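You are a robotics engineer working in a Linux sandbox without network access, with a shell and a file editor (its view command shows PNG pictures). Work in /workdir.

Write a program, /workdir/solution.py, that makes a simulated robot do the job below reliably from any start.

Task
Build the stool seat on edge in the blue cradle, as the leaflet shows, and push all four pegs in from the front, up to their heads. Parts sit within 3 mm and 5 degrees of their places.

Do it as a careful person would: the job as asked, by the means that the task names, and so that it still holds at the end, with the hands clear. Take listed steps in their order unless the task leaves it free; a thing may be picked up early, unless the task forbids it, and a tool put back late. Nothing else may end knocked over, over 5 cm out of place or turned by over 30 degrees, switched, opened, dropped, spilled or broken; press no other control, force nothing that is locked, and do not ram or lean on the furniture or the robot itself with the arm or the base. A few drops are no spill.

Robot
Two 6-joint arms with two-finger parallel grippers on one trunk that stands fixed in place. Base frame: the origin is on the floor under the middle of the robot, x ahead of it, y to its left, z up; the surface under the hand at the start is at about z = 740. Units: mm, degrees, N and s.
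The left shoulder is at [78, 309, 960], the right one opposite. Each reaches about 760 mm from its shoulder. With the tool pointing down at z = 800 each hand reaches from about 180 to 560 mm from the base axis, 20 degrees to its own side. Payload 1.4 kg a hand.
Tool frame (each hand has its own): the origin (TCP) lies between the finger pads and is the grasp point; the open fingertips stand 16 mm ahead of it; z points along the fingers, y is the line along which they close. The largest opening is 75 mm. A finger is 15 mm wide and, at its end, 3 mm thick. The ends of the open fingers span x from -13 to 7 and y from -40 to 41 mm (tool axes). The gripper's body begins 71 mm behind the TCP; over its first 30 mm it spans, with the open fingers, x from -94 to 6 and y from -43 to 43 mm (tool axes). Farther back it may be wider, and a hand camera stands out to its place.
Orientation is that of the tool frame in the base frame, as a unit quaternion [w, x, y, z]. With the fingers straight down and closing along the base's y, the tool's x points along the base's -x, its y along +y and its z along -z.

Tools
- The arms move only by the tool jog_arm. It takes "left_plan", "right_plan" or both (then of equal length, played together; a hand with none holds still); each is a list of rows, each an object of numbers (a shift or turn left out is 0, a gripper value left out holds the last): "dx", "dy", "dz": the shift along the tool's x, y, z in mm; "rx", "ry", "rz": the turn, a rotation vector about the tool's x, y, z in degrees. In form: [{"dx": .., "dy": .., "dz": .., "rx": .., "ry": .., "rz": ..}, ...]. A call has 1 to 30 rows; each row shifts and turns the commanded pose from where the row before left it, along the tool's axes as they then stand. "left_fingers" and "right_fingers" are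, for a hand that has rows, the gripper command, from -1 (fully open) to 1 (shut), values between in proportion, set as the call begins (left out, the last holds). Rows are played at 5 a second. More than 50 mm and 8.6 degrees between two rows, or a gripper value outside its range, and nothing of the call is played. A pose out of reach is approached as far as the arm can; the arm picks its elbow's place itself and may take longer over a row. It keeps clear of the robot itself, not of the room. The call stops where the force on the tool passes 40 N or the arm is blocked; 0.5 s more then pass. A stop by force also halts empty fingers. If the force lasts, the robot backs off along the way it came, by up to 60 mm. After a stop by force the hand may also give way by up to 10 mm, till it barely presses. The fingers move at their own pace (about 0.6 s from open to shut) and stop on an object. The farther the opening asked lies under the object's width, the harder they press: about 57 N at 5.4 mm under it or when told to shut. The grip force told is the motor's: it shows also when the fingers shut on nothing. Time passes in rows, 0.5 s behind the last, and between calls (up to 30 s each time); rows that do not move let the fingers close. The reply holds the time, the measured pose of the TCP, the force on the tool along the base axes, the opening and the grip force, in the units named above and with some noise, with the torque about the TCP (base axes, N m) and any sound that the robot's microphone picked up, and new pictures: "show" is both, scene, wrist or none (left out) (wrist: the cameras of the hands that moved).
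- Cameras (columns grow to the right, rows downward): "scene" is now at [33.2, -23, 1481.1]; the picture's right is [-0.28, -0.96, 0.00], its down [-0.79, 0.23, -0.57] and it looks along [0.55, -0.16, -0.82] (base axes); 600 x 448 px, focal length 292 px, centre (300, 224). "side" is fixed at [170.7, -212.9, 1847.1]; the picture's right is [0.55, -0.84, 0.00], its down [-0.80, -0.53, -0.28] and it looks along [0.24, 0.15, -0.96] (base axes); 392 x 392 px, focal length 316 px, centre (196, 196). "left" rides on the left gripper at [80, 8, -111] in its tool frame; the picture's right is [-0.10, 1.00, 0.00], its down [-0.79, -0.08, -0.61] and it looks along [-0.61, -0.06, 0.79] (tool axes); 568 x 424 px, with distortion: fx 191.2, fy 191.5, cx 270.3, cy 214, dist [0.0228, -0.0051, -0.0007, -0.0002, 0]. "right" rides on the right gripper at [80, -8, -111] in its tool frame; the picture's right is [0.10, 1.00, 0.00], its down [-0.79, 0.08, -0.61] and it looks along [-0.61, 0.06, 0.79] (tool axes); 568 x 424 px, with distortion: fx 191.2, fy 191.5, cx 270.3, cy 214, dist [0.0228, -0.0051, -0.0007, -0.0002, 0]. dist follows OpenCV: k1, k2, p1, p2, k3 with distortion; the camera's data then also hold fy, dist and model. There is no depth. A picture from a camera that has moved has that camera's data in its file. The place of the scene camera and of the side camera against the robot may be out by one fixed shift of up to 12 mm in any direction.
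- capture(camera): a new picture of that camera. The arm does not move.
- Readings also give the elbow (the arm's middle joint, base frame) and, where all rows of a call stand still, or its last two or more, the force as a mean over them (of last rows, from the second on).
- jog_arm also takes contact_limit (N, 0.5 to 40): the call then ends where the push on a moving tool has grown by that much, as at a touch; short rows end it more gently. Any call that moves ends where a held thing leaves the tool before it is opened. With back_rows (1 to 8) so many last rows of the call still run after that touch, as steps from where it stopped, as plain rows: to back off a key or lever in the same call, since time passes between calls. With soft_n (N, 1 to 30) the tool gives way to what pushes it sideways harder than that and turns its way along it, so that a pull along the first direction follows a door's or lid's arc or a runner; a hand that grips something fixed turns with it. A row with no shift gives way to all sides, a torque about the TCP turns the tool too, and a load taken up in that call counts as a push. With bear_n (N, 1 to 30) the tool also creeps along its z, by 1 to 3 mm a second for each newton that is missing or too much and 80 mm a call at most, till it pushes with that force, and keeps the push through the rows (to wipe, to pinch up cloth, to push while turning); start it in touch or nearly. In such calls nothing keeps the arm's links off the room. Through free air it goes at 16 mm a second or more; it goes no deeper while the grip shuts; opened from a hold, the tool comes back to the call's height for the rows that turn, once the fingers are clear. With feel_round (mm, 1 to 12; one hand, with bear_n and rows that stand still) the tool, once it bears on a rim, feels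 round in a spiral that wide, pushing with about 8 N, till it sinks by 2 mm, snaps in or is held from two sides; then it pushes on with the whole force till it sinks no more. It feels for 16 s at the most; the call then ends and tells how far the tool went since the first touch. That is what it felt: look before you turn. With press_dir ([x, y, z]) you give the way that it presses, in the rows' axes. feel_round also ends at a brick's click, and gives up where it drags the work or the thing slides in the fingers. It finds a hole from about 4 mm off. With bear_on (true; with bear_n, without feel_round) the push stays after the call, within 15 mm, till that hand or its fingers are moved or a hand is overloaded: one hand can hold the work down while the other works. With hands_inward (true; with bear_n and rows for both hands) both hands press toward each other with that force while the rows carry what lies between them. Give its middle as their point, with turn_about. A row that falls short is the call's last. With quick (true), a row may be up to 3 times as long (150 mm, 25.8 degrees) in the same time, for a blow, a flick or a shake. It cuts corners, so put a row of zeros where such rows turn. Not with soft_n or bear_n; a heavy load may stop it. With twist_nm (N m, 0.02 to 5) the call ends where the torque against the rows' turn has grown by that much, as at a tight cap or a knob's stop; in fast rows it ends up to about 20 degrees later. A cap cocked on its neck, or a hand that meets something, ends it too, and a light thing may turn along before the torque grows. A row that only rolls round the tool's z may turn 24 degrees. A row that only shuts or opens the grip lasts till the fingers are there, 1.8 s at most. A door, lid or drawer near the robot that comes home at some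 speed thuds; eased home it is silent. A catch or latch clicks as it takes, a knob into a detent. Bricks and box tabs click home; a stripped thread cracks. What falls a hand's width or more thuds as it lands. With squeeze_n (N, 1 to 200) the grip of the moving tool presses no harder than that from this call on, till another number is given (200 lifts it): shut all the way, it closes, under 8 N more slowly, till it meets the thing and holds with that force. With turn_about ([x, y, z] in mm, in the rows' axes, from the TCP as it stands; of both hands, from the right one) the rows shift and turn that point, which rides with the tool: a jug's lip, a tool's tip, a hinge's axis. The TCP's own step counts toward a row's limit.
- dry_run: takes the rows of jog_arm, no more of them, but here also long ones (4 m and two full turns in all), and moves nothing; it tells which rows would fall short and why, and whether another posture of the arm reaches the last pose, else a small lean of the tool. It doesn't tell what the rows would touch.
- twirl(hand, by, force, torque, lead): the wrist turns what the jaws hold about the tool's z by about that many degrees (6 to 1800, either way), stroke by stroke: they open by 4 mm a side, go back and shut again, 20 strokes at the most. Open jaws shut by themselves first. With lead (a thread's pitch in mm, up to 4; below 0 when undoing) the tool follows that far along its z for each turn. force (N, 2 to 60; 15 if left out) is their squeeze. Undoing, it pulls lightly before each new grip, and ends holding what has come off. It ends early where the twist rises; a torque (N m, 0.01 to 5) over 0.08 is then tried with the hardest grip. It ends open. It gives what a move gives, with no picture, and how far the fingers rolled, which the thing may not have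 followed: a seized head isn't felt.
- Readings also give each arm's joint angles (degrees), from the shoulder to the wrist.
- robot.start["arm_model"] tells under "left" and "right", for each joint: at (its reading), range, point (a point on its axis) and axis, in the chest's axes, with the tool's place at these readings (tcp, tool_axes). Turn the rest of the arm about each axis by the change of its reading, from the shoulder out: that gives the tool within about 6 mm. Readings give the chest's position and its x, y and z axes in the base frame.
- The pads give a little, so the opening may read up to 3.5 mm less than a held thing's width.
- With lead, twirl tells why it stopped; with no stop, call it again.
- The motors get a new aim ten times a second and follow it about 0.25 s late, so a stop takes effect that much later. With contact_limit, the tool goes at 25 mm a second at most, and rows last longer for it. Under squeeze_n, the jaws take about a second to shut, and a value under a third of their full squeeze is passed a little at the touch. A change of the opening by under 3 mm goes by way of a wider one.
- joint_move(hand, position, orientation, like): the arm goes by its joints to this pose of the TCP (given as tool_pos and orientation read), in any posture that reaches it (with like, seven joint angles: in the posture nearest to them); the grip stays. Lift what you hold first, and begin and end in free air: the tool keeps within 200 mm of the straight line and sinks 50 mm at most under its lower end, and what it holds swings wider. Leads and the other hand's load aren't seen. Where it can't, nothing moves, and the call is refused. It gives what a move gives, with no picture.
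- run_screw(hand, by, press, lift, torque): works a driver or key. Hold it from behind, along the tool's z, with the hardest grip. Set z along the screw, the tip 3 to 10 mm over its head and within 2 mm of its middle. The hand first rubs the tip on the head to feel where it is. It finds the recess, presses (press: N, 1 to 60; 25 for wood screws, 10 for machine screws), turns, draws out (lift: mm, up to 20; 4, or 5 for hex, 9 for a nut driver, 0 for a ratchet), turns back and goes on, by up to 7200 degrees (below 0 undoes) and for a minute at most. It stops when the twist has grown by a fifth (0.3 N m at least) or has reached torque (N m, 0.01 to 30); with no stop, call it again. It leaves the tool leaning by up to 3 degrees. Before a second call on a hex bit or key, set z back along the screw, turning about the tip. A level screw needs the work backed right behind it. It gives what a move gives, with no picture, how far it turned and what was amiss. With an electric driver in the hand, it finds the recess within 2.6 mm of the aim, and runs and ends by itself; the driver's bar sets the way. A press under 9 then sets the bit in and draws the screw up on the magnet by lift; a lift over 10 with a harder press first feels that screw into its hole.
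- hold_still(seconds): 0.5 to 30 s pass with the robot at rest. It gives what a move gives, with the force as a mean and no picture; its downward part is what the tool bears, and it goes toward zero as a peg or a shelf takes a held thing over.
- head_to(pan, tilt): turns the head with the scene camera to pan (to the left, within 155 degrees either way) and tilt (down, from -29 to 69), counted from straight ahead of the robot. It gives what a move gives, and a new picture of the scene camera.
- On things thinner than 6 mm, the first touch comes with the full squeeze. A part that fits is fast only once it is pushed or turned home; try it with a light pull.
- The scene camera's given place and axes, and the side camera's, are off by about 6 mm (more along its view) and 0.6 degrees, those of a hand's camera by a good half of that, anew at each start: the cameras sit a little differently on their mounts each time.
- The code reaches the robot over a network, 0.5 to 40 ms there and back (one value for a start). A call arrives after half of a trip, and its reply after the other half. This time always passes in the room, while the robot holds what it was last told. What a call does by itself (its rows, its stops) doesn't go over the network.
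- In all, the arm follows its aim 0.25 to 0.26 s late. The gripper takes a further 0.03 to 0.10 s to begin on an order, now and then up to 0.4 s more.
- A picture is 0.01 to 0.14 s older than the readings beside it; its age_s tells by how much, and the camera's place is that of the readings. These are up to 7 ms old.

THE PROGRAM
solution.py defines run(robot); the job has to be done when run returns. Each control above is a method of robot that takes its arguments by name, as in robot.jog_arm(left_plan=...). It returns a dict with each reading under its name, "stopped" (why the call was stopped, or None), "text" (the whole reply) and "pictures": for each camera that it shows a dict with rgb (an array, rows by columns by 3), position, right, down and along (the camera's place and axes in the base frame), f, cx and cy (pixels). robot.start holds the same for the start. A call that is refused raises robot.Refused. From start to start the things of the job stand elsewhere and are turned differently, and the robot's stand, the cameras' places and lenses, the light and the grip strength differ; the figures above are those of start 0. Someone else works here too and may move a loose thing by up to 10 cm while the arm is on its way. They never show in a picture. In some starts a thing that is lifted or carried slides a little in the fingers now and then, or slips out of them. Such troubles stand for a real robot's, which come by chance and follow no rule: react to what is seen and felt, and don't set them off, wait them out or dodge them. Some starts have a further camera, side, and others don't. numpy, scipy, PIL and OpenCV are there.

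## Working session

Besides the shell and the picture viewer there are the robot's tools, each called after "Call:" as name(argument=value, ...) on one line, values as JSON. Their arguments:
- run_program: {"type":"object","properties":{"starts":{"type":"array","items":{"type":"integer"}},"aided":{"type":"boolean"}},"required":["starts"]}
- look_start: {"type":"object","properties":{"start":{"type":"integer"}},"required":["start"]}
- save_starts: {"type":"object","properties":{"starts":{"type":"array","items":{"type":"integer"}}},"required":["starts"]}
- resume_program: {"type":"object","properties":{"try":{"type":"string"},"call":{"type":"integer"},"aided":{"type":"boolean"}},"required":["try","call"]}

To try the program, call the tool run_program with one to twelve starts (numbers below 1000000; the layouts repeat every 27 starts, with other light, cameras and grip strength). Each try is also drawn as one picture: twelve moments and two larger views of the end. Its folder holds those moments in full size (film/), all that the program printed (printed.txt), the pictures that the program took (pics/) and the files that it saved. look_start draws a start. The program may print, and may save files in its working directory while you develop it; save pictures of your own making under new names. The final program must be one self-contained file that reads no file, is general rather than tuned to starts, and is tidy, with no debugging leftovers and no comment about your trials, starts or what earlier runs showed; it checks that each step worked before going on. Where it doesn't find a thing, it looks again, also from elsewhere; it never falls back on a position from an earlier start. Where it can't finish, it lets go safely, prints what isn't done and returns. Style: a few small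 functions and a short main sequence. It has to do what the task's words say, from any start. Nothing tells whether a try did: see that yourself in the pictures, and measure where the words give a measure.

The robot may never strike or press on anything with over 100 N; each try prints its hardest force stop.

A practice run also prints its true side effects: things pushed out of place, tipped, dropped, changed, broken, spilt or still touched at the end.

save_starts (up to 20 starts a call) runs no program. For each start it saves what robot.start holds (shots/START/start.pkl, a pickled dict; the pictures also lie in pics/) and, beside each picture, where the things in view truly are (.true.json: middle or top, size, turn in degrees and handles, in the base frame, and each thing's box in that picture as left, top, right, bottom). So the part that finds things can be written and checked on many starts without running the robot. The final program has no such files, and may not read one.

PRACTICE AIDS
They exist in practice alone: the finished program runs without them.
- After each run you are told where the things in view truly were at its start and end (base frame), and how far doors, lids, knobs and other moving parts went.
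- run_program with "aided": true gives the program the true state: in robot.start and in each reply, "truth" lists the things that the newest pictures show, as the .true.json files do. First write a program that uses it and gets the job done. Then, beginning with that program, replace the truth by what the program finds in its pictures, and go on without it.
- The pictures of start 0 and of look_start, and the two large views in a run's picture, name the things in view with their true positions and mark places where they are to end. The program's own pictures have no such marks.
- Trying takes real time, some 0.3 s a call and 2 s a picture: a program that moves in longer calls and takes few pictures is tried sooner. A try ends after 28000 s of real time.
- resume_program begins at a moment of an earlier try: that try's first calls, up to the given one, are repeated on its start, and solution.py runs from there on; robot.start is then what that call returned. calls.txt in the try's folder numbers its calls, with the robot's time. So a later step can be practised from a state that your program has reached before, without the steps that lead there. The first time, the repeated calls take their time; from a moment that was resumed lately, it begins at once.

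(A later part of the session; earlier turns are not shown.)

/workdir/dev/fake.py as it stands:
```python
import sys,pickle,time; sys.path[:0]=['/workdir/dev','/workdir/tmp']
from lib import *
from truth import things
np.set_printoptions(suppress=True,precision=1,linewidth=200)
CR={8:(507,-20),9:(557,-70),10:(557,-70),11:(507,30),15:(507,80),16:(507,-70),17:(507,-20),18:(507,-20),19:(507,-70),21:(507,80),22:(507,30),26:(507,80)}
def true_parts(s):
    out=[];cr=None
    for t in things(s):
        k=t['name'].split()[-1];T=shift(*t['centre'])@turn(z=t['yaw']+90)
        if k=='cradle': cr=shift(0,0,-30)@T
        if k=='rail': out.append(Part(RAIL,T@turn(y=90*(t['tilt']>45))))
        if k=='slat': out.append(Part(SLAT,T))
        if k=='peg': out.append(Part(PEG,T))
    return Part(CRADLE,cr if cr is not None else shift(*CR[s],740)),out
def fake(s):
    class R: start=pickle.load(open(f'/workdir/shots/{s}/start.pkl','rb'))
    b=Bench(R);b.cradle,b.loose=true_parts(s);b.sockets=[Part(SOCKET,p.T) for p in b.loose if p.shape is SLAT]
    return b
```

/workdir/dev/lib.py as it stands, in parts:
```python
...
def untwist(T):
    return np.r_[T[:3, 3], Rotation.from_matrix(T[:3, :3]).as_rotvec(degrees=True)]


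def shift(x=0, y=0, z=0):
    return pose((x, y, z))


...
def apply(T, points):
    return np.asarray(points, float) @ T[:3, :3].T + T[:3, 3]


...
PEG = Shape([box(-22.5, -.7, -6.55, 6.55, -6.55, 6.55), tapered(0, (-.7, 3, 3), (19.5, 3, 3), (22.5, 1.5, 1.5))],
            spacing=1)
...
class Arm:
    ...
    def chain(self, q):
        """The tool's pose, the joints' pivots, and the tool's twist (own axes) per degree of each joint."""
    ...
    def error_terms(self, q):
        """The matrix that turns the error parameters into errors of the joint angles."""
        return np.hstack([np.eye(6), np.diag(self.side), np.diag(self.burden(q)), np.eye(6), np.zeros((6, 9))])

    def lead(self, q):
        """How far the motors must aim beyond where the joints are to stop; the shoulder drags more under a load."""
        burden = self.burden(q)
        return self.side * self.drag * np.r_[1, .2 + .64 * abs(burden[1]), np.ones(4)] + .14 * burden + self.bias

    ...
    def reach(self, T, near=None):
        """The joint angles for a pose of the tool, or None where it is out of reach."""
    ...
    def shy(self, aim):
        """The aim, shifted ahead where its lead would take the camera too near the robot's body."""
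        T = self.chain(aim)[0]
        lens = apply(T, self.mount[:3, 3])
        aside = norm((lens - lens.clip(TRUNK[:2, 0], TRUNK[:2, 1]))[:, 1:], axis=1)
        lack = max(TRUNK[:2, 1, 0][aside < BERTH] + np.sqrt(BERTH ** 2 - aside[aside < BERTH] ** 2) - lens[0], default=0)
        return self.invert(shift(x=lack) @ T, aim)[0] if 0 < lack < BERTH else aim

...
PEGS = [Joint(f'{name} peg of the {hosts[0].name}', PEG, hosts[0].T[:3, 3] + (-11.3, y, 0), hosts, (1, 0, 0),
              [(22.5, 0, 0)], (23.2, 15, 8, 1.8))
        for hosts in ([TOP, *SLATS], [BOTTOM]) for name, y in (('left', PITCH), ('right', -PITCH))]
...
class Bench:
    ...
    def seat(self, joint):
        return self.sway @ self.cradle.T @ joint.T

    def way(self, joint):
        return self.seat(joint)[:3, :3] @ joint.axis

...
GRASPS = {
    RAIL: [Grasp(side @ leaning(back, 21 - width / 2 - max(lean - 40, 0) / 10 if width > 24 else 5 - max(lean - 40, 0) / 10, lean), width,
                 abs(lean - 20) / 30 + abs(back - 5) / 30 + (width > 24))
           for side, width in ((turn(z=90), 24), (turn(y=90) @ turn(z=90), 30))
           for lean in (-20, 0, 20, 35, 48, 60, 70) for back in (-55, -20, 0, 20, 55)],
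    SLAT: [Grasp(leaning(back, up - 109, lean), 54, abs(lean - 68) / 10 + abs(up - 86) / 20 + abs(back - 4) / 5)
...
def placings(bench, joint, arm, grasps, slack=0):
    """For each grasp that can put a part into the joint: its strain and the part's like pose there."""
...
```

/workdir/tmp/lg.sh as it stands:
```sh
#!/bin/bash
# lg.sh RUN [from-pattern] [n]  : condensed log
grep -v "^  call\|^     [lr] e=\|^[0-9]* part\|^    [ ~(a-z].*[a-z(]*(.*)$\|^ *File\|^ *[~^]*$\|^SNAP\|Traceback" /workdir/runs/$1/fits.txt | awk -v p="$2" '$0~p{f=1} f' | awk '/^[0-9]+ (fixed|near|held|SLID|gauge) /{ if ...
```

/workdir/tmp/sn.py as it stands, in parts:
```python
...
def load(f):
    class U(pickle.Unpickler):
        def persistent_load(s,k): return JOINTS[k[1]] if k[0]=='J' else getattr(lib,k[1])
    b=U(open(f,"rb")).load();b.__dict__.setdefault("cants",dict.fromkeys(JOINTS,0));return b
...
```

View /workdir/runs/056_start100/film.png

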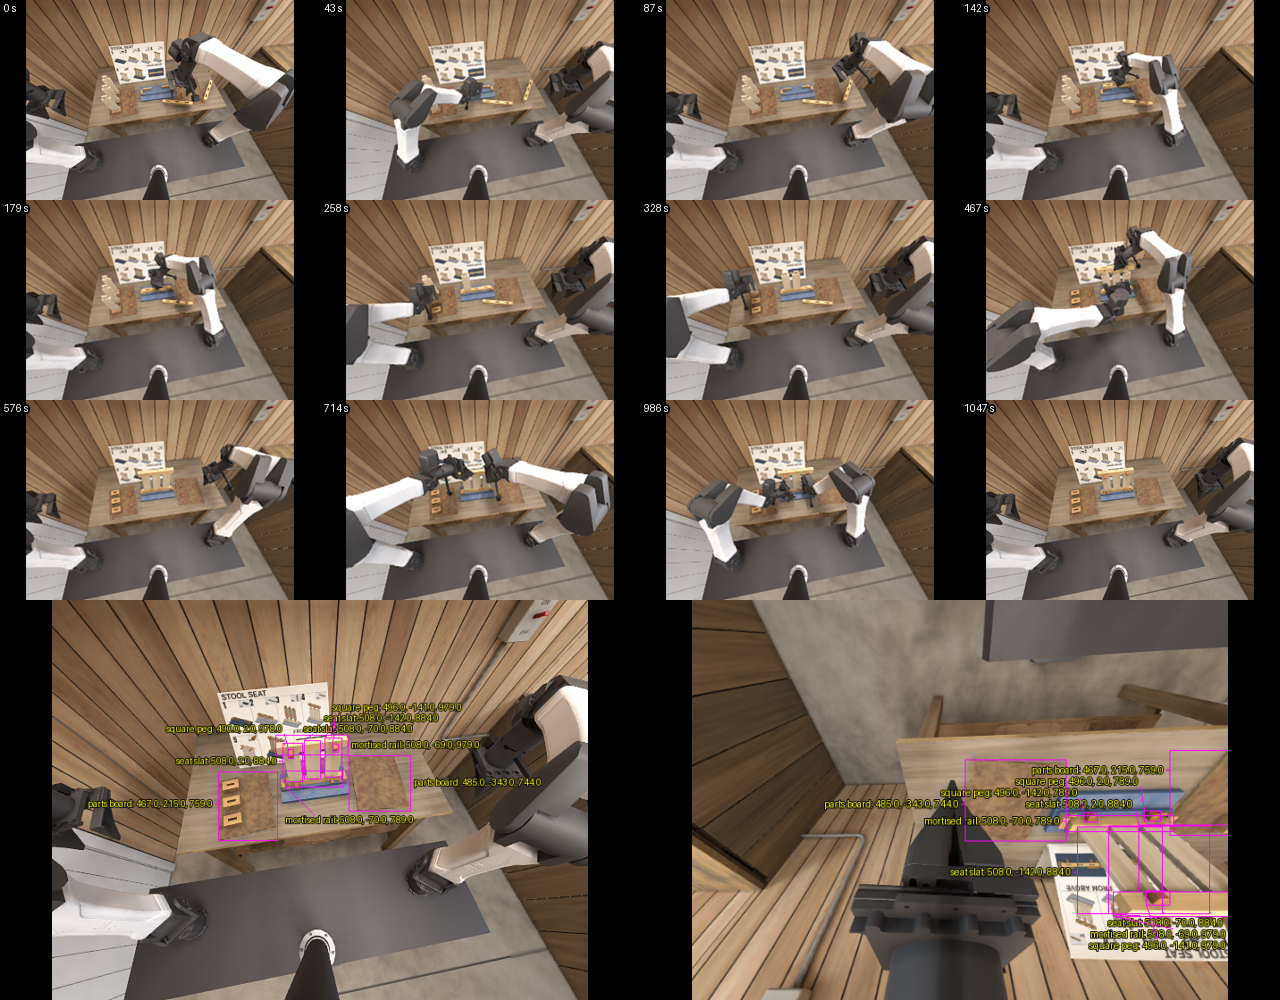

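```bash
cd /workdir && cat > tmp/tr.py <<'E'
import pickle,sys,numpy as np
f=open(f'runs/{sys.argv[1]}/views.pkl','rb');last=None
while True:
    try:r=pickle.load(f)
    except EOFError:break
    if r['n']==last or r['n']<int(sys.argv[2]):continue
    last=r['n']
    t=r['truth'] or []
    print(r['n'],r.get('arm','-')[0],' '.join(f"{n.split()[-1][0]}{tuple(int(x) for x in c)}" for n,c,y,ti in t if c[2]>float(sys.argv[3]) and n.split()[-1] in('peg','rail')))
E
python3 tmp/tr.py 056_start100 113 960; bash tmp/lg.sh 056_start100 "^133 " 45 230
```

```text
113 l r(513, -70, 979) p(498, 2, 980)
114 r r(507, -69, 979) p(492, 2, 978)
115 l r(507, -69, 979) p(492, 2, 978)
116 l r(507, -69, 979) p(495, 3, 979)
117 l r(507, -69, 979) p(495, 3, 979)
118 r r(507, -69, 979) p(495, 3, 979)
119 r r(507, -69, 979) p(495, 3, 979)
120 r r(507, -69, 979) p(495, 3, 979)
121 r r(507, -69, 979) p(495, 3, 979)
122 r r(507, -69, 979) p(495, 3, 979)
123 r r(507, -69, 979) p(495, 3, 979) p(443, -144, 972)
124 l r(507, -69, 979) p(495, 3, 979) p(443, -144, 972)
123 r r(507, -69, 979) p(495, 3, 979) p(443, -144, 972)
124 l r(507, -69, 979) p(495, 3, 979) p(443, -144, 972)
125 r r(507, -69, 979) p(495, 3, 979) p(466, -142, 980)
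126 l r(507, -69, 979) p(495, 3, 979) p(466, -142, 980)
125 r r(507, -69, 979) p(495, 3, 979) p(466, -142, 980)
126 l r(507, -69, 979) p(495, 3, 979) p(466, -142, 980)
127 r r(512, -69, 979) p(500, 3, 979) p(478, -142, 979)
128 l r(512, -69, 979) p(500, 3, 979) p(479, -142, 979)
127 r r(512, -69, 979) p(500, 3, 979) p(479, -142, 979)
128 l r(512, -69, 979) p(500, 3, 979) p(479, -142, 979)
129 r r(507, -69, 979) p(495, 3, 979) p(470, -142, 979)
130 l r(507, -69, 979) p(495, 3, 979) p(471, -142, 979)
129 r r(507, -69, 979) p(495, 3, 979) p(471, -142, 979)
130 l r(507, -69, 979) p(495, 3, 979) p(471, -142, 979)
131 r r(514, -69, 979) p(502, 3, 979) p(483, -141, 980)
132 l r(508, -69, 979) p(495, 3, 979) p(483, -141, 980)
131 r r(508, -69, 979) p(495, 3, 979) p(483, -141, 980)
132 l r(508, -69, 979) p(495, 3, 979) p(483, -141, 980)
133 r r(516, -69, 979) p(503, 3, 979) p(491, -141, 980)
134 l r(516, -69, 979) p(503, 3, 979) p(491, -141, 980)
133 r r(516, -69, 979) p(503, 3, 979) p(491, -141, 980)
134 l r(516, -69, 979) p(503, 3, 979) p(491, -141, 980)
135 r r(507, -69, 979) p(495, 3, 979) p(489, -141, 978)
136 l r(507, -69, 979) p(495, 3, 979) p(489, -141, 978)
137 l r(507, -69, 979) p(495, 3, 979) p(492, -141, 979)
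138 l r(507, -69, 979) p(489, 3, 978) p(495, -141, 979)
139 l r(507, -69, 979) p(490, 3, 978) p(495, -141, 979)
140 l r(507, -69, 979) p(490, 3, 978) p(495, -141, 979)
141 l r(507, -69, 979) p(490, 3, 978) p(495, -141, 979)
142 l r(507, -69, 979) p(490, 3, 978) p(495, -141, 979)
143 l r(507, -69, 979) p(490, 3, 978) p(495, -141, 979)
144 l r(507, -69, 979) p(490, 3, 978) p(495, -141, 979)
145 r r(507, -69, 979) p(490, 3, 978) p(495, -141, 979)
144 l r(507, -69, 979) p(490, 3, 978) p(495, -141, 979)
145 r r(507, -69, 979) p(490, 3, 978) p(495, -141, 979)
146 l r(507, -69, 979) p(490, 3, 978) p(495, -141, 979)
147 r r(507, -69, 979) p(490, 3, 978) p(495, -141, 979)
146 l r(507, -69, 979) p(490, 3, 978) p(495, -141, 979)
147 r r(507, -69, 979) p(490, 3, 978) p(495, -141, 979)
148 l r(507, -69, 979) p(490, 3, 978) p(496, -141, 979)
149 r r(507, -69, 979) p(490, 3, 978) p(496, -141, 979)
148 l r(507, -69, 979) p(490, 3, 978) p(496, -141, 979)
149 r r(507, -69, 979) p(490, 3, 978) p(496, -141, 979)
150 l r(508, -69, 979) p(490, 3, 978) p(496, -141, 979)
151 r r(508, -69, 979) p(490, 3, 978) p(496, -141, 979)
150 l r(508, -69, 979) p(490, 3, 978) p(496, -141, 979)
151 r r(508, -69, 979) p(490, 3, 978) p(496, -141, 979)
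152 l r(508, -69, 979) p(491, 3, 978) p(496, -141, 979)
153 r r(508, -69, 979) p(491, 3, 978) p(496, -141, 979)
152 l r(508, -69, 979) p(491, 3, 978) p(496, -141, 979)
153 r r(508, -69, 979) p(491, 3, 978) p(496, -141, 979)
154 l r(508, -69, 979) p(491, 3, 978) p(496, -141, 979)
155 r r(508, -69, 979) p(491, 3, 978) p(496, -141, 979)
154 l r(508, -69, 979) p(491, 3, 978) p(496, -141, 979)
155 r r(508, -69, 979) p(491, 3, 978) p(496, -141, 979)
156 l r(508, -69, 979) p(491, 3, 978) p(496, -141, 979)
157 r r(508, -69, 979) p(491, 3, 978) p(496, -141, 979)
156 l r(508, -69, 979) p(491, 3, 978) p(496, -141, 979)
157 r r(508, -69, 979) p(491, 3, 978) p(496, -141, 979)
158 l r(508, -69, 979) p(491, 3, 978) p(496, -141, 979)
159 r r(508, -69, 979) p(491, 3, 978) p(496, -141, 979)
158 l r(508, -69, 979) p(491, 3, 978) p(496, -141, 979)
159 r r(508, -69, 979) p(491, 3, 978) p(496, -141, 979)
160 l r(508, -69, 979) p(491, 3, 978) p(496, -141, 979)
161 r r(508, -69, 979) p(491, 3, 978) p(496, -141, 979)
160 l r(508, -69, 979) p(491, 3, 978) p(496, -141, 979)
161 r r(508, -69, 979) p(491, 3, 978) p(496, -141, 979)
162 l r(508, -69, 979) p(491, 3, 978) p(496, -141, 979)
163 r r(508, -69, 979) p(491, 3, 978) p(496, -141, 979)
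162 l r(508, -69, 979) p(491, 3, 978) p(496, -141, 979)
163 r r(508, -69, 979) p(491, 3, 978) p(496, -141, 979)
164 l r(509, -69, 979) p(492, 3, 978) p(497, -141, 979)
165 r r(509, -69, 979) p(492, 3, 978) p(497, -141, 979)
164 l r(509, -69, 979) p(492, 3, 978) p(497, -141, 979)
165 r r(509, -69, 979) p(492, 3, 978) p(497, -141, 979)
166 l r(508, -69, 979) p(490, 3, 978) p(496, -141, 979)
167 r r(508, -69, 979) p(490, 3, 978) p(496, -141, 979)
168 r r(508, -69, 979) p(490, 3, 978) p(496, -141, 979)
169 r r(508, -69, 979) p(490, 3, 978) p(496, -141, 979)
170 r r(508, -69, 979) p(490, 3, 978) p(496, -141, 979)
171 r r(508, -69, 979) p(490, 3, 978) p(496, -141, 979)
172 r r(508, -69, 979) p(490, 3, 978) p(496, -141, 979)
173 r r(508, -69, 979) p(490, 3, 978) p(496, -141, 979)
174 r r(508, -69, 979) p(490, 3, 978) p(496, -141, 979)
175 l r(508, -69, 979) p(490, 3, 978) p(496, -141, 979)
174 r r(508, -69, 979) p(490, 3, 978) p(496, -141, 979)
175 l r(508, -69, 979) p(490, 3, 978) p(496, -141, 979)
176 r r(508, -69, 979) p(490, 3, 978) p(496, -141, 979)
177 l r(508, -69, 979) p(490, 3, 978) p(496, -141, 979)
176 r r(508, -69, 979) p(490, 3, 978) p(496, -141, 979)
177 l r(508, -69, 979) p(490, 3, 978) p(496, -141, 979)
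178 r r(508, -69, 979) p(490, 3, 978) p(496, -141, 979)
179 l r(508, -69, 979) p(490, 3, 978) p(496, -141, 979)
178 r r(508, -69, 979) p(490, 3, 978) p(496, -141, 979)
179 l r(508, -69, 979) p(490, 3, 978) p(496, -141, 979)
180 r r(508, -69, 979) p(490, 3, 978) p(496, -141, 979)
181 l r(508, -69, 979) p(490, 3, 978) p(496, -141, 979)
180 r r(508, -69, 979) p(490, 3, 978) p(496, -141, 979)
181 l r(508, -69, 979) p(490, 3, 978) p(496, -141, 979)
182 r r(510, -69, 979) p(492, 3, 979) p(498, -141, 979)
183 l r(510, -69, 979) p(493, 3, 979) p(499, -141, 979)
182 r r(510, -69, 979) p(493, 3, 979) p(499, -141, 979)
183 l r(510, -69, 979) p(493, 3, 979) p(499, -141, 979)
184 r r(508, -69, 979) p(490, 3, 978) p(496, -141, 979)
185 l r(508, -69, 979) p(490, 3, 978) p(496, -141, 979)
186 l r(508, -69, 979) p(490, 3, 978) p(496, -141, 979)
187 l r(508, -69, 979) p(490, 2, 978) p(496, -141, 979)
133 f0.77/133 n0.62/584
134 f0.00/0 n0.67/429
133 h0.87/27 | r [-15.3 -0.2 1.4 -0.2 -0.4 -0.1] [15.3 1.6] sway [11. -0.4 0.5 3.3]
134 S0.79/22 | l [-14.8 -0.4 -0.4 -0.3 -2.4 -0.3] [14.9 0.6] sway [12.8 0.6 -5.3 4.2] | push 14.9 0 aside 0.6 [0. 0. 0.] rail[ 3 -1 239]3 peg[-22 -74 240]89 |## right peg of the top rail 14.852793150398895
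135 f0.80/234 n0.67/510
136 f0.78/23 n0.72/476 g0.72/27 | gauge left 5.8 sd 0.82 [-5.8 -0.1 -0.9 -1.1 -3.5 0.5] rail[ -6 -1 239]0 peg[-24 -74 238]94
137 f0.73/27 n0.72/477 g0.76/24 | gauge left 2.7 sd 0.83 [-2.6 0.4 -0.6 -1.1 -2.4 -1.4] rail[ -6 -1 239]0 peg[-21 -74 239]92
138 f0.74/30 n0.69/480 g0.78/19 | gauge left -0.8 sd 1.04 [ 0.8 0.2 -0.3 -0.8 -1.3 -0.9] rail[ -6 -1 239]0 peg[-18 -74 239]92
139 f0.74/31 n0.72/480 g0.78/19 | gauge left -0.8 sd 0.95 [ 0.8 0.2 -0.4 -1.3 -1.7 -0.9] rail[ -6 -1 239]0 peg[-18 -74 239]92 |## left peg of the bottom rail None |pick 1.2 left [530.76 156.64 755.68] [-20.5 0. 12. 0. 135. 0. ]
140 f0.63/670 |sight True 0.6 [531.17 157.92 756.43] [3.55 0.2 2.8 0.94 0.74 0.56]
141 f0.60/520 |sight True 0.38 [531.85 158.22 755.57] [2.59 0.22 1.2 0.89 0.57 0.51]
142 f0.58/390 |sight True 0.19 [533.03 158.02 754.96] [2.31 0.33 0.58 0.91 0.64 0.63] |miss [ 1.5 -0.2 -0.9 -0.1 0.1 0.3]
143 f0.61/538 S0.85/29 |picked [-3. -0.2 -1.1 -1.3 2.2 0.2] |effort 0 False
144 f0.64/690 n0.79/104
145 f0.68/940 n0.75/142
144 h0.77/29 | l [-48.9 1.9 -3.6 0.5 -0.9 -0.1] [48.9 3.2] sway [ 0. -0.3 0.2 0.4]
145 h0.74/21 | r [-48. 1.9 -3.3 0.6 -1. -0.3] [48. 3.] sway [-0. 0.6 0. -0.2]
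146 f0.61/771 n0.75/112
147 f0.65/932 n0.77/141
146 h0.80/29 | l [-29.3 -0.6 1.7 -0.1 0.3 0.4] [29.3 1.6] sway [ 0.3 -0.6 0.3 0.3]
147 h0.69/20 | r [-28.7 -0.6 1.9 -0. 0. 0.4] [28.7 1.9] sway [0.5 0.8 0.1 0. ]
148 f0.60/765 n0.75/115
149 f0.60/923 n0.78/137
148 h0.76/29 | l [-23.7 -0.5 -1.5 0.4 1. -0.2] [23.7 1.9] sway [ 1. -0.6 0.5 0.3]
149 h0.69/19 | r [-23.2 -0.5 -1.6 0.4 1. -0.3] [23.2 2. ] sway [0.9 0.7 0.2 0. ] | push 23.2 1 aside 2.0 [0. 0. 0.] rail[-6 -2 49]0 peg[-41 67 48]90
150 f0.60/756 n0.74/115
151 f0.55/923 n0.74/138
150 h0.75/29 | l [-23.3 -1.1 -1.6 0.7 1.1 -0.5] [23.3 2.1] sway [ 0.7 -0.1 0.6 0.4]
151 h0.69/20 | r [-23.1 -1. -1.2 0.7 1. -0.4] [23.1 1.6] sway [1.3 0.7 0.3 0.1] | push 23.1 2 aside 1.6 [0. 0. 0.] rail[-6 -2 49]0 peg[-41 67 48]90
152 f0.59/760 n0.75/112
153 f0.54/939 n0.72/138
152 h0.83/29 | l [-29.5 1.4 0.1 0.2 -0.1 0.2] [29.5 1.5] sway [ 0.8 -0.3 0.6 0.4]
153 h0.70/20 | r [-29.7 1.8 0.8 0.3 -0.4 0.3] [29.7 1.9] sway [1.4 0.5 0.3 0. ]
154 f0.60/761 n0.74/130
155 f0.59/926 n0.74/136
154 h0.78/29 | l [-23.4 -0.2 -1.6 0.8 1.1 -0.2] [23.4 2. ] sway [0.7 0.1 0.8 0.6]
155 h0.68/19 | r [-23.3 0.1 -0.8 0.8 0.9 -0.1] [23.3 1.1] sway [ 0.8 0. 0.2 -0.1] | push 23.3 1 aside 1.1 [0. 0. 0.] rail[-5 -2 49]0 peg[-41 68 48]89
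156 f0.59/755 n0.74/128
157 f0.58/926 n0.75/137
156 h0.81/29 | l [-23.5 -0. -1.6 1.1 0.9 -0.6] [23.5 1.9] sway [ 0.8 -0.1 0.8 0.7]
157 h0.68/19 | r [-23. 0.1 -0.8 1.1 0.9 -0.7] [23. 1.1] sway [ 0.9 -0.1 0.1 -0.2] | push 23.0 2 aside 1.1 [0. 0. 0.] rail[-5 -2 49]0 peg[-41 68 48]89
158 f0.60/744 n0.73/110
159 f0.59/941 n0.75/139
158 h0.84/29 | l [-31. 1.6 -2.1 -0.3 0.7 -0. ] [31. 2.3] sway [ 0.8 -0.3 0.6 0.5]
159 h0.72/19 | r [-30.8 1.8 -1.5 -0.3 0.9 -0.2] [30.8 1.9] sway [ 0.7 -0.2 0.1 -0.2]
```

```bash
cd /workdir && bash tmp/lg.sh 056_start138 "## right peg of the bottom rail" 75 200 | cut -c1-200; grep -n "Setback\|^!!" runs/056_start138/fits.txt | head
```

```text
 |## right peg of the bottom rail None |pick 8.7 right [ 198.52 -450.19 756.67] [ 17. 0. 14.5 -0. -150. -0. ]150 f0.66/676 |sight True 0.77 [ 197.65 -450.63 756.97] [0.35 0.33 2.81 1.1 1.1 0.89]
151 f0.64/637 |sight True 0.78 [ 197.63 -450.86 756.92] [0.25 0.25 2.73 1.14 1.14 0.55]
152 f0.58/577 |sight True 0.81 [ 197.73 -450.83 756.97] [0.2 0.23 2.54 1.15 1.16 0.41] |miss [ 1.1 0.4 0.7 -0.2 0.3 -0.1]
153 f0.63/693 S0.73/37 |picked [-1.2 0.2 -4.9 0.2 4.2 -0.7] |effort inf None |lay 9.588463677357902 [ 17.35 -265.52 16. 0. 0. 43.85]
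154 f0.59/550 S0.85/35 |pick 6.1 right [ 204.4 -537.24 756. ] [-20.5 0. 12. 0. 135. 0. ]
155 f0.70/532 |sight True 0.68 [ 203.86 -533.32 756.17] [3.38 0.19 2.69 0.77 0.62 0.56]
156 f0.69/426 |sight True 0.56 [ 203.64 -533.62 756.6 ] [2.57 0.2 1.26 0.77 0.52 0.5 ]
157 f0.65/296 |sight True 0.33 [ 202.62 -533.84 758.87] [2.29 0.27 0.62 0.8 0.63 0.61] |miss [-0.3 -0.3 1.1 0.2 -0.3 -0.2]
158 f0.67/455 S0.87/29 |picked [ 0.1 -0.1 -3.3 -0.1 2.6 -0. ] |effort 4.9 None
159 f0.62/832 n0.74/116
160 f0.69/589 n0.76/69
159 h0.81/29 | r [-32.9 15.2 3.9 0.4 -1.3 0.5] [32.9 15.4] sway [ 0. -0.9 0.4 0.4]
160 h0.76/18 | l [-31.1 15.3 4.4 0.2 -1.2 0. ] [31.1 15.3] sway [ 0.4 -0. 0.1 0.1]
161 f0.61/860 n0.73/121
162 f0.69/593 n0.75/70
161 h0.84/30 | r [-25. 8.8 1. 0.5 -0.3 0.1] [25. 8.8] sway [-0. -0.5 0.5 0.5]
162 h0.73/17 | l [-24.7 8.6 1.7 0.4 -0.3 -0.3] [24.7 8.5] sway [ 0.5 -0. 0.2 0.2]
163 f0.61/851 n0.72/121
164 f0.70/590 n0.76/75
163 h0.87/28 | r [-25.9 7.3 -0.3 0.1 -0.2 -0.3] [25.9 7.2] sway [-0.3 -0.5 0.6 0.6]
164 h0.77/17 | l [-26.2 7.1 0.3 0.1 -0.2 -0.4] [26.2 6.9] sway [0.5 0. 0.1 0.1]
165 f0.62/854 n0.76/118
166 f0.70/589 n0.77/74
165 h0.86/28 | r [-25.5 6.9 0.6 0.1 0.1 -0.1] [25.5 6.9] sway [ 0. -0.4 0.5 0.5]
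166 h0.77/17 | l [-25.6 6.7 1.4 0.1 0.2 -0.1] [25.6 6.7] sway [0.4 0.1 0.1 0. ]
167 f0.64/857 n0.76/116
168 f0.67/590 n0.72/75
167 h0.85/28 | r [-25.1 6.8 1.5 0.5 -0.6 0.2] [25.1 6.8] sway [ 0.1 -0.2 0.5 0.5]
168 h0.74/16 | l [-25. 6.6 2.3 0.5 -0.6 0. ] [25. 6.6] sway [0.9 0. 0.3 0.1]
169 f0.63/851 n0.77/117
170 f0.68/583 n0.74/75
169 h0.88/28 | r [-25.7 6.5 0.5 0.1 -0. 0.1] [25.7 6.5] sway [ 0.2 -0.2 0.5 0.5]
170 h0.78/17 | l [-25.5 6.4 1.1 0. -0. 0.1] [25.5 6.5] sway [0.8 0.1 0.3 0.2] |<run_path>.Setback: the part cannot be lined up |## right peg of the bottom rail None |effort 5.3 None
171 f0.67/793 n0.80/101
172 f0.67/976 n0.84/135
171 h0.85/28 | r [-33.4 12.2 -0.8 0.1 -0.3 -0. ] [33.4 12.2] sway [-0.1 0.1 0.3 0.3]
172 h0.75/25 | l [-33. 12.2 -0.8 0.1 -0.4 -0. ] [33. 12.2] sway [ 0.5 -0.4 -0.1 -0.5]
173 f0.64/855 n0.76/111
174 f0.65/974 n0.82/128
173 h0.85/28 | r [-26.1 5.9 1. 0.3 -0.2 -0.3] [26.1 5.8] sway [ 0.2 -0.1 0.4 0.3]
174 h0.82/24 | l [-25.2 6. 1.2 0.3 -0.3 -0.4] [25.2 5.9] sway [ 0.5 -0.4 -0.2 -0.6]
175 f0.64/857 n0.76/111
176 f0.62/966 n0.83/125
175 h0.85/28 | r [-25. 6.3 1.7 0.5 -0.2 -0. ] [25. 6.3] sway [ 0.4 -0.1 0.3 0.3]
176 h0.77/24 | l [-24.5 6.3 1.9 0.4 -0.4 -0.1] [24.5 6.2] sway [ 0.9 -0.6 -0.1 -0.6]
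177 f0.64/852 n0.77/110
178 f0.65/962 n0.83/119
177 h0.85/28 | r [-24.9 6.6 1.7 0.4 0. -0.2] [24.9 6.6] sway [0.2 0. 0.4 0.3]
178 h0.82/24 | l [-24.9 6.5 2. 0.4 0. -0.2] [24.9 6.5] sway [ 0.7 -0.3 -0.1 -0.5]
179 f0.65/854 n0.78/110
180 f0.66/963 n0.84/115
179 h0.86/28 | r [-24.6 6.9 2.1 0.4 -0.4 -0.1] [24.6 6.8] sway [0.3 0. 0.4 0.3]
180 h0.77/25 | l [-24.3 6.9 2.3 0.4 -0.4 -0. ] [24.3 6.8] sway [ 0.6 -0. -0.2 -0.5]
181 f0.65/846 n0.78/109
182 f0.67/962 n0.85/115
181 h0.85/28 | r [-25.5 6.9 1.5 0.3 -0.1 -0. ] [25.5 6.9] sway [0.2 0.1 0.4 0.4]
182 h0.84/25 | l [-25.1 6.9 1.8 0.3 -0.1 -0.1] [25.1 6.9] sway [ 0.7 -0.1 -0.2 -0.6] |<run_path>.Setback: the part cannot be lined up |## right peg of the bottom rail None |effort 5.7 None
183 f0.68/784 n0.80/102
184 f0.65/1035 n0.78/143
183 h0.86/28 | r [-32.6 12.4 -0.3 -0. -0.1 -0.1] [32.6 12.3] sway [-0. 0.1 0.3 0.3]
184 h0.77/18 | l [-32.5 12.5 -0.6 0. -0.1 0. ] [32.5 12.5] sway [ 0.1 -0.5 -0.2 -0.2]
185 f0.66/850 n0.78/111
186 f0.60/1035 n0.73/158
185 h0.86/28 | r [-25.7 6. 2.2 0.1 -0.2 -0.2] [25.7 5.9] sway [ 0.4 -0. 0.4 0.3]
186 h0.76/18 | l [-25.5 6.1 2. 0.2 -0.2 -0.1] [25.5 6.1] sway [-0.2 -0.5 -0.3 -0.4]
187 f0.66/861 n0.75/113
188 f0.64/1027 n0.81/137
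187 h0.85/27 | r [-25. 6.6 3.2 0.3 -0.2 -0. ] [25. 6.6] sway [0.2 0. 0.4 0.4]
188 h0.70/18 | l [-24.7 6.7 3.1 0.3 -0.3 0.1] [24.7 6.8] sway [ 0.2 -0.4 -0.2 -0.2]
189 f0.65/865 n0.74/117
190 f0.62/1030 n0.80/140
189 h0.84/27 | r [-25.1 6.4 3.7 0.6 -0.2 -0.2] [25.1 6.3] sway [ 0.3 -0.1 0.3 0.2]
190 h0.72/18 | l [-25. 6.5 3.5 0.6 -0.3 -0.1] [25. 6.5] sway [ 0.2 -0.4 -0.2 -0.4]
191 f0.65/866 n0.78/119
192 f0.64/1032 n0.81/136

1264:!! Traceback (most recent call last):
1272:    raise Setback('the part cannot be lined up')
1273:<run_path>.Setback: the part cannot be lined up
1357:!! Traceback (most recent call last):
1365:    raise Setback('the part cannot be lined up')
1366:<run_path>.Setback: the part cannot be lined up
1450:!! Traceback (most recent call last):
1458:    raise Setback('the part cannot be lined up')
1459:<run_path>.Setback: the part cannot be lined up
1543:!! Traceback (most recent call last):
```

```bash
cd /workdir && bash tmp/lg.sh 056_start111 "## left peg of the bottom rail 6" 100 200 | cut -c1-200
```

```text
 |## left peg of the bottom rail 6.517145872825651158 f0.68/693 n0.82/141
159 f0.64/457 n0.66/34 g0.71/19 | gauge left 4.2 sd 1.2 [-4.2 0.3 -0.3 -0.2 -1.2 -1.3] rail[ 1 -9 49]0 peg[-14 64 49]93
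160 f0.62/458 n0.54/33 g0.69/14 | gauge left -0.1 sd 1.7 [ 0.1 0.1 -0.2 0.6 -1. -0.6] rail[ 2 -9 49]0 peg[-10 63 49]92
161 f0.62/465 n0.62/34 g0.66/14 | gauge left -0.1 sd 1.7 [ 0.1 -0. -0.2 0. -0.7 0.1] rail[ 2 -9 49]0 peg[-10 63 49]92
162 f0.61/464 n0.63/34 g0.71/14 | gauge left -0.2 sd 1.71 [ 0.2 -0.1 -0.2 -0.3 -0.7 0.4] rail[ 2 -9 49]0 peg[-10 64 49]92
163 f0.38/448 n0.35/32
164 f0.45/662 f0.64/651 |!! (watch(bench, joint, eye) and gauge(bench, joint, eye) for _ in range(2)) or gauge(bench, joint, arm): | if any(watch(bench, joint, eye) and gauge(bench, joint, eye) for _ 
165 f0.68/697 n0.81/140
166 f0.68/576 n0.78/47 g0.85/20 | gauge left 0.5 sd 0.83 [-0.4 -0. -0.3 -1.3 -1.1 0.2] rail[ 3 -11 49]0 peg[-10 61 49]92
167 f0.69/588 n0.81/46 g0.83/24 | gauge left 0.7 sd 0.61 [-0.7 -0.1 -0.2 -1.6 -0.8 0.2] rail[ 3 -11 49]0 peg[-10 61 49]92 |## right peg of the bottom rail None |cradle [np.float64(0.76), np.float64(0.
168 f0.68/1029
169 f0.73/737 |pick 8.8 right [ 204.76 -438.97 755.19] [ 17. 0. 14.5 -0. -150. -0. ]
170 f0.70/682 |sight True 0.63 [ 203.98 -439.82 755.15] [0.31 0.33 3.84 1.1 1.11 0.93]
171 f0.63/632 |sight True 0.61 [ 204.3 -439.86 754.85] [0.23 0.28 3.42 1.14 1.15 0.58]
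172 f0.56/570 |sight True 0.56 [ 204.37 -439.82 754.79] [0.19 0.22 2.94 1.15 1.17 0.43] |miss [ 1.1 1.1 1.2 -0. 0.1 0.4]
173 f0.65/678 h0.71/34 |picked [-0.8 -0.1 -1.6 -0.6 0.1 0.4] |effort inf None |lay 8.583866283117176 [ 43.82 -313.54 16. -0. -0. -90.76]
174 f0.00/0 h0.74/39 |pick 5.4 right [ 190.61 -575.67 756. ] [-20.5 0. 12. 0. 135. 0. ]
175 f0.00/0 |sight True 0.63 [ 190.66 -579.23 755.15] [2.41 2.35 2.72 0.7 0.73 0.57]
176 f0.00/0 |sight True 0.28 [ 190.79 -578.85 755.69] [1.84 1.79 1.27 0.65 0.66 0.49]
177 f0.00/0 |sight True 0.06 [ 190.96 -578.03 756. ] [1.6 1.61 0.59 0.69 0.68 0.55] |miss [ 0.6 -1.3 1. -0.3 -0.3 0.2]
178 f0.00/0 S0.88/29 |picked [-0.8 -0.2 -3.3 0.7 2.8 0. ] |effort 4.8 None
179 f0.68/790 n0.79/102
180 f0.63/930 n0.82/127
179 h0.84/28 | r [-36.1 4.4 -5.7 -1.3 -0.4 -0.8] [36.1 5.5] sway [-0.1 -0.1 0.2 0.4]
180 h0.80/19 | l [-33.3 4.3 -5.1 -1.3 -0.8 -1.1] [33.3 4.7] sway [ 0.4 0.1 -0.1 -0.6]
181 f0.65/854 n0.80/113
182 f0.62/927 n0.82/121
181 h0.89/25 | r [-25.3 8.2 3.1 0.8 -1.3 -0. ] [25.3 8.2] sway [-0. 0. 0.4 0.5]
182 h0.82/19 | l [-24.8 8. 3.8 0.8 -1.2 -0. ] [24.8 8. ] sway [ 0.6 -0. -0.1 -0.5]
183 f0.67/831 n0.80/109
184 f0.60/929 n0.82/125
183 h0.88/24 | r [-27.8 5.1 0.6 0.3 -0.6 -0.3] [27.8 5. ] sway [0. 0.1 0.4 0.4]
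184 h0.77/19 | l [-27.2 5.1 1.1 0.4 -0.3 -0.1] [27.2 5. ] sway [ 0.5 0.2 -0.1 -0.6]
185 f0.66/827 n0.79/109
186 f0.61/928 n0.82/125
185 h0.87/24 | r [-27.5 4.4 0.2 0.2 -0.4 -0. ] [27.5 4.4] sway [0.1 0.1 0.4 0.4]
186 h0.80/19 | l [-27.2 4.3 0.7 0.2 -0.1 0.1] [27.2 4.3] sway [ 0.4 0.2 -0.1 -0.6]
187 f0.66/833 n0.80/108
188 f0.63/932 n0.83/125
187 h0.87/24 | r [-27.2 4.2 0.1 0.3 -0.3 -0.2] [27.2 4.1] sway [0.2 0.1 0.3 0.3]
188 h0.78/19 | l [-26.9 4.1 0.5 0.3 0.1 -0.1] [26.9 4.1] sway [ 0.4 0.1 -0.1 -0.6]
189 f0.66/837 n0.79/109
190 f0.59/931 n0.85/125
189 h0.91/24 | r [-26.7 5. 0.9 0.2 -0.9 -0.2] [26.8 4.9] sway [0.1 0.1 0.4 0.4]
190 h0.73/19 | l [-26.6 4.8 1.4 0.2 -0.7 -0.1] [26.6 4.8] sway [ 0.7 0.2 -0. -0.5] |<run_path>.Setback: the part cannot be lined up |## right peg of the bottom rail None |effort 4.6 None
191 f0.65/742 n0.78/93
192 f0.52/1096 n0.49/83
191 h0.90/24 | r [-35.4 10.4 -0.3 -0. -0.3 -0.2] [35.4 10.3] sway [ 0.4 -0.1 0.2 0.2] | l [-35.4 10.4 -0.3 -0. -0.3 -0.2] [35.4 10.3] sway None
193 f0.65/818 n0.77/119
194 f0.50/1099 f0.65/1096 n0.77/84
193 h0.89/24 | r [-26.3 5.6 1.2 0.4 0.1 0.1] [26.3 5.7] sway [ 0.4 -0.1 0.2 0. ]
194 h0.76/19 | l [-27.5 5.5 1.6 0.4 -0.2 0.1] [27.5 5.5] sway [ 1.6 -0.6 0.7 1.6]
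195 f0.65/821 n0.76/122
196 f0.51/1096 n0.56/81
195 h0.91/24 | r [-26.1 4.1 1.4 0.2 -0.1 -0.2] [26.1 4. ] sway [0.2 0.1 0.2 0.1]
196 h0.75/17 | l [-26.8 3.7 3.3 0.2 -0.2 -0.2] [26.8 3.6] sway [ 1.4 -0.1 0.1 -0.1]
197 f0.66/803 n0.77/104
198 f0.48/1099 f0.65/1099 n0.56/86
197 h0.88/25 | r [-26.8 6.1 0.4 0.5 -0.4 0.1] [26.8 6.1] sway [ 0.4 -0.1 0.2 0.2]
198 h0.79/17 | l [-26.9 5.8 1.8 0.6 -0.4 0.1] [26.9 5.8] sway [ 1.4 -0.6 0.1 -0.2]
199 f0.65/793 n0.76/103
200 f0.46/1100 f0.62/1088 n0.55/86
199 h0.89/24 | r [-28.5 3.6 -1.2 -0. 0.1 -0.3] [28.5 3.5] sway [0.3 0. 0.3 0.2]
200 h0.78/16 | l [-27.9 3.3 0.4 -0. -0.4 -0.3] [27.9 3.2] sway [ 1.2 -0.6 0.1 -0.1]
201 f0.65/779 n0.74/120
202 f0.47/1098 f0.63/1080 n0.54/82
201 h0.87/24 | r [-24.3 -1. -5.6 -0.3 1.7 1.5] [24.3 6.2] sway [-0. 0. 0.3 0.4]
202 h0.88/17 | l [-24.4 -1.3 -3.8 -0.2 1.5 1.5] [24.4 4.4] sway [ 1.4 -0.1 0.1 0. ] | push 24.4 1 aside 4.4 [0. 0. 0.] rail[ 3 -11 49]0 peg[-32 -84 43]89
203 f0.65/803 n0.76/108
204 f0.44/1098 f0.64/1086 n0.56/85
203 h0.88/24 | r [-27.5 3.7 0.3 0.4 -0.2 -0.1] [27.5 3.7] sway [ 0.8 -0.1 0.2 0.1]
204 h0.80/17 | l [-26.8 3.5 1.6 0.5 -0.2 -0.1] [26.8 3.5] sway [ 1.5 -0.7 0.2 0. ]
205 f0.66/785 n0.78/103
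206 f0.40/1097 f0.64/1078 n0.56/87
205 h0.90/25 | r [-29.1 2.7 -1.7 -0.1 0.1 -0.1] [29.1 2.6] sway [ 0.5 -0. 0.2 0.2]
206 h0.76/17 | l [-28.4 2.5 -0.6 -0.1 -0.3 -0.1] [28.4 2.4] sway [ 1.4 -0.3 0.2 0. ]
207 f0.64/780 n0.71/115
208 f0.39/1092 f0.63/1076 n0.79/86
207 h0.85/25 | r [-24.7 -2.1 -5.5 -0.3 1.6 0.9] [24.8 6.1] sway [0.4 0. 0.3 0.2]
208 h0.87/18 | l [-24.5 -2.1 -5.4 -0.3 1.1 0.9] [24.5 5.8] sway [ 1.5 -0.5 0.7 1.6] | push 24.5 1 aside 5.8 [0. 0. 0.] rail[ 3 -11 49]0 peg[-32 -85 43]88
209 f0.65/786 n0.75/112
210 f0.38/1094 f0.64/1080 n0.58/85
209 h0.88/25 | r [-27.9 3.2 -0. 0.1 0.7 0.2] [27.9 3.3] sway [0.4 0.1 0.3 0.2]
210 h0.82/17 | l [-27.8 3. 1.5 0.1 0.5 0.3] [27.8 3.1] sway [ 1.5 -0.1 0.1 0.1]
211 f0.66/790 n0.79/105
212 f0.38/1093 f0.64/1072 n0.56/86
211 h0.87/25 | r [-27.9 4. -1.2 0.3 0.3 0.2] [27.9 4. ] sway [ 0.3 -0. 0.3 0.2]
212 h0.77/18 | l [-27.5 3.7 0.1 0.3 -0.2 0.1] [27.5 3.8] sway [ 1.5 -0.2 0.2 0.1]
213 f0.65/779 n0.75/101
214 f0.35/1093 f0.64/1070 n0.55/88
213 h0.88/25 | r [-30.1 1. -2.7 -0.4 0.6 -0.2] [30.1 2.9] sway [ 0.6 -0.1 0.3 0.2]
214 h0.77/17 | l [-29.5 0.8 -1.4 -0.4 0.3 -0.2] [29.5 1.5] sway [ 1.7 -0.2 0.2 0.1]
215 f0.65/775 n0.76/114
216 f0.37/1086 f0.63/1065 |!! built else insert)(bench, joint) | looks = [(eye, *view_work(bench, joint, eye)) for eye in eyes] |<run_path>.Setback: the cradle has been moved |## right peg of the bott
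217 f0.66/685 n0.72/87
218 f0.65/842 n0.76/97
217 h0.92/25 | r [-41.5 10. -5.9 -2.5 1.1 1.4] [41.5 10.5] sway [ 0.3 -0.2 0.5 0.4]
218 h0.76/30 | l [-39.9 10.1 -5.7 -2.4 1.3 1.5] [40. 10.7] sway [ 0.5 -0.5 0.2 -0.6]
219 f0.64/817 n0.68/125
220 f0.65/846 n0.74/102
```

```bash
cd /workdir && cat tmp/sn.py dev/xr.py tmp/plan.py; grep -n "SNAP\|^##" runs/056_start138/fits.txt | tail -16; grep -n "SNAP\|^##" runs/056_start111/fits.txt | tail -16
```

```text
import sys;sys.path[:0]=['/workdir/dev','/workdir/tmp']
import lib
from fake import *
import pickle
lib.log=lambda *a:None
def load(f):
    class U(pickle.Unpickler):
        def persistent_load(s,k): return JOINTS[k[1]] if k[0]=='J' else getattr(lib,k[1])
    b=U(open(f,"rb")).load();b.__dict__.setdefault("cants",dict.fromkeys(JOINTS,0));return b
def why(room,T,w):
    a=room.arm;goal=shift(*-a.errors[BASE])@T@inv(twist(a.errors[TOOL]))
    wrist,rest=(apply(P,(-44,0,-170))-a.pivots[0] for P in (goal,a.rest))
    swing=np.degrees(np.arctan2(wrist[1],wrist[0])-np.arctan2(rest[1],rest[0]))
    q,miss=a.invert(goal,np.r_[a.zero[0]+swing*a.axes[0,2],20,80,20,90,0])
    B=a.balls(q,w,False,True);gs=[room.gap(x[None]) for x in B];n=np.argmin(gs)
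    return f'{q.round().astype(int)} m{miss:.0f} lw{a.leeway(q):.0f} c{gs[n]:.0f} {n-len(B)} {B[n,:3].round().astype(int)}'
def run(robot):
    robot=Spy(robot);plan=eval(open('/workdir/tmp/resume').read())
    f=min(plan,key=lambda f:abs(plan[f]-robot.start['t']))
    bench=unsnap('/workdir/runs/'+f,robot);bench.setbacks=2
    build(bench);finish(bench)
import sys,time;sys.path[:0]=['/workdir/dev','/workdir/tmp']
import lib
from fake import *
lib.log=lambda *a:None
def job(s):
    b=fake(s);out=[];pr=[];t=time.time()
    for a in b.arms: a.reading=PARKED.astype(float)
    for j in JOINTS:
        fit=fitting_grasps(b,j);txt=''.join(a.name[0].upper() for a in b.arms if fit[a])+':'
        try: a,p,g,T=best_pick(b,j.shape,fit)
        except Setback: out.append(txt+'NOPICK');b.built[j]=0;continue
        c=picks(b,p,a,[g])[g][0];b.loose.remove(p);txt+=a.name[0]+f'{c:.0f}'
        for k in range(3):
            h=Grasp(g.T@twist(RNG.normal(size=6)*[1.5,0,1.5,0,1.5,0]),g.width,0);pl=placings(b,j,a,[h],4)
            e=pl[h][0] if pl else np.inf
            plan=e>AWKWARD and meeting(b,j.shape,a,{h:0},takings(j.shape,a,b.other(a),fit))
            if pl and not(plan and plan[0]<e+1): txt+=f'+{pl[h][0]:.0f}';break
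            if not plan: txt+='LAY';break
            a=b.other(a);g=plan[2];txt+=f'>{plan[0]:.0f}'
        else: txt+='LOOP'
        out.append(txt);b.built[j]=0
        try: pr.append(prodding(b,j)[0].name[0])
        except Setback: pr.append('-')
    return f'{s} {time.time()-t:.0f}s '+' '.join(out)+' '+''.join(pr)
if __name__=='__main__':
    from multiprocessing import Pool
    for r in Pool(2).imap(job,list(map(int,sys.argv[1:])) or range(27)): print(r,flush=True)
889:## left peg of the bottom rail None
890:SNAP call 286
1065:## left peg of the bottom rail 4.881925896473014
1066:SNAP call 342
1112:## right peg of the bottom rail None
1113:SNAP call 358
1278:## right peg of the bottom rail None
1279:SNAP call 410
1371:## right peg of the bottom rail None
1372:SNAP call 432
1464:## right peg of the bottom rail None
1465:SNAP call 454
1557:## right peg of the bottom rail None
1558:SNAP call 476
1650:## right peg of the bottom rail None
1651:SNAP call 498
1162:## left peg of the bottom rail 6.517145872825651
1163:SNAP call 362
1235:## left peg of the bottom rail 4.2402728518134225
1236:SNAP call 382
1261:## right peg of the bottom rail None
1262:SNAP call 391
1440:## right peg of the bottom rail None
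1441:SNAP call 449
1633:## right peg of the bottom rail None
1634:SNAP call 493
1746:## right peg of the bottom rail 7.259696743968458
1747:SNAP call 524
1808:## right peg of the bottom rail 7.793298857490591
1809:SNAP call 540
1904:## right peg of the bottom rail 4.380059136232564
1905:SNAP call 577
```

```bash
cd /workdir && export OMP_NUM_THREADS=1 OPENBLAS_NUM_THREADS=1 && cat > tmp/l3.py <<'E'
from sn import *
for f in ['056_start138/snap_358','056_start111/snap_391','050_start57/snap_368','050_start3/snap_422','050_start84/snap_493']:
    b=load(f'/workdir/runs/{f}.pkl');j=PEGS[3];print(f)
    for slack in (0,4):
      for a in b.arms:
        pl=placings(b,j,a,GRASPS[PEG],slack)
        for g,(c,S) in pl.items():
            if g.gape not in (40,48): continue
            out=[]
            for togo in (j.depth+25,j.depth+7,j.depth,8):
                T=b.seat(j)@shift(-togo)@S@g.T;q=a.reach(T)
                if q is None: out.append('none');continue
                q0=a.reach(shift(*-10*b.way(j))@T,q)
                a.side=np.sign(q-q0) if q0 is not None else a.side
                aim=q-a.error_terms(q)@a.errors+a.lead(q)
                lens=apply(a.chain(aim)[0],a.mount[:3,3]);l2=apply(a.chain(a.shy(aim))[0],a.mount[:3,3])
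                out.append(f'{lens.round().astype(int)} {norm(l2-lens):.0f}')
            print(' ',slack,a.name,untwist(g.T).round().astype(int),round(c,1),*out)
E
cd tmp && python3 l3.py
```

```text
056_start138/snap_358
  4 left [-22   0   8   0 116   0] 3.2 [ 199 -230  763] 0 [ 212 -242  763] 0 [ 217 -247  763] 0 [ 228 -258  763] 0
  4 right [-20   0  12   0 135   0] 5.3 [ 185 -240  824] 9 [ 198 -254  823] 0 [ 202 -259  823] 0 [ 213 -271  823] 0
  4 right [-20   0  11   0 128   0] 5.5 [ 183 -237  805] 11 [ 196 -251  805] 0 [ 201 -257  805] 0 [ 212 -269  805] 0
056_start111/snap_391
  0 left [-22   0   8   0 116   0] 6.5 [ 208 -227  769] 0 [ 220 -239  770] 0 [ 225 -244  770] 0 [ 235 -255  770] 0
  0 right [-20   0  12   0 135   0] 5.3 [ 191 -238  824] 3 [ 203 -252  823] 0 [ 208 -257  823] 0 [ 218 -269  823] 0
  4 left [-22   0   8   0 116   0] 3.0 [ 208 -227  769] 0 [ 220 -239  770] 0 [ 225 -244  770] 0 [ 235 -255  770] 0
  4 right [-20   0  12   0 135   0] 4.4 [ 191 -238  824] 3 [ 203 -252  823] 0 [ 208 -257  823] 0 [ 218 -269  823] 0
  4 right [-20   0  12   0 142   0] 3.6 [ 193 -242  841] 1 [ 206 -256  841] 0 [ 210 -261  840] 0 [ 221 -273  840] 0
  4 right [-20   0  11   0 128   0] 5.1 [ 190 -235  805] 4 [ 202 -249  805] 0 [ 207 -255  805] 0 [ 217 -267  805] 0
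050_start57/snap_368
  0 left [-22   0   8   0 116   0] 4.9 [ 190 -229  765] 0 [ 203 -241  765] 0 [ 208 -246  765] 0 [ 219 -257  765] 0
  4 left [-22   0   8   0 118   0] 5.3 [ 190 -228  770] 0 [ 203 -241  770] 0 [ 208 -246  770] 0 [ 219 -256  770] 0
  4 left [-22   0   8   0 116   0] 2.5 [ 190 -229  765] 0 [ 203 -241  765] 0 [ 208 -246  765] 0 [ 219 -257  765] 0
  4 right [-20   0  12   0 135   0] 5.6 [ 176 -246  821] 18 [ 189 -259  821] 5 [ 194 -264  820] 0 [ 204 -275  820] 0
  4 right [-20   0  11   0 128   0] 6.0 [ 175 -244  803] 19 [ 188 -257  803] 6 [ 193 -263  803] 1 [ 204 -274  803] 0
050_start3/snap_422
  4 left [-22   0   8   0 116   0] 3.5 [ 197 -235  764] 0 [ 210 -248  764] 0 [ 215 -252  764] 0 [ 226 -263  764] 0
  4 right [-20   0  11   0 128   0] 5.5 [ 179 -235  798] 14 [ 192 -249  797] 1 [ 197 -254  797] 0 [ 208 -266  797] 0
050_start84/snap_493
  4 left [-22   0   8   0 116   0] 3.0 [ 200 -235  764] 0 [ 213 -247  764] 0 [ 218 -252  764] 0 [ 229 -262  764] 0
  4 right [-20   0  11   0 128   0] 5.4 [ 179 -238  800] 14 [ 192 -252  799] 1 [ 197 -257  799] 0 [ 208 -269  799] 0
```

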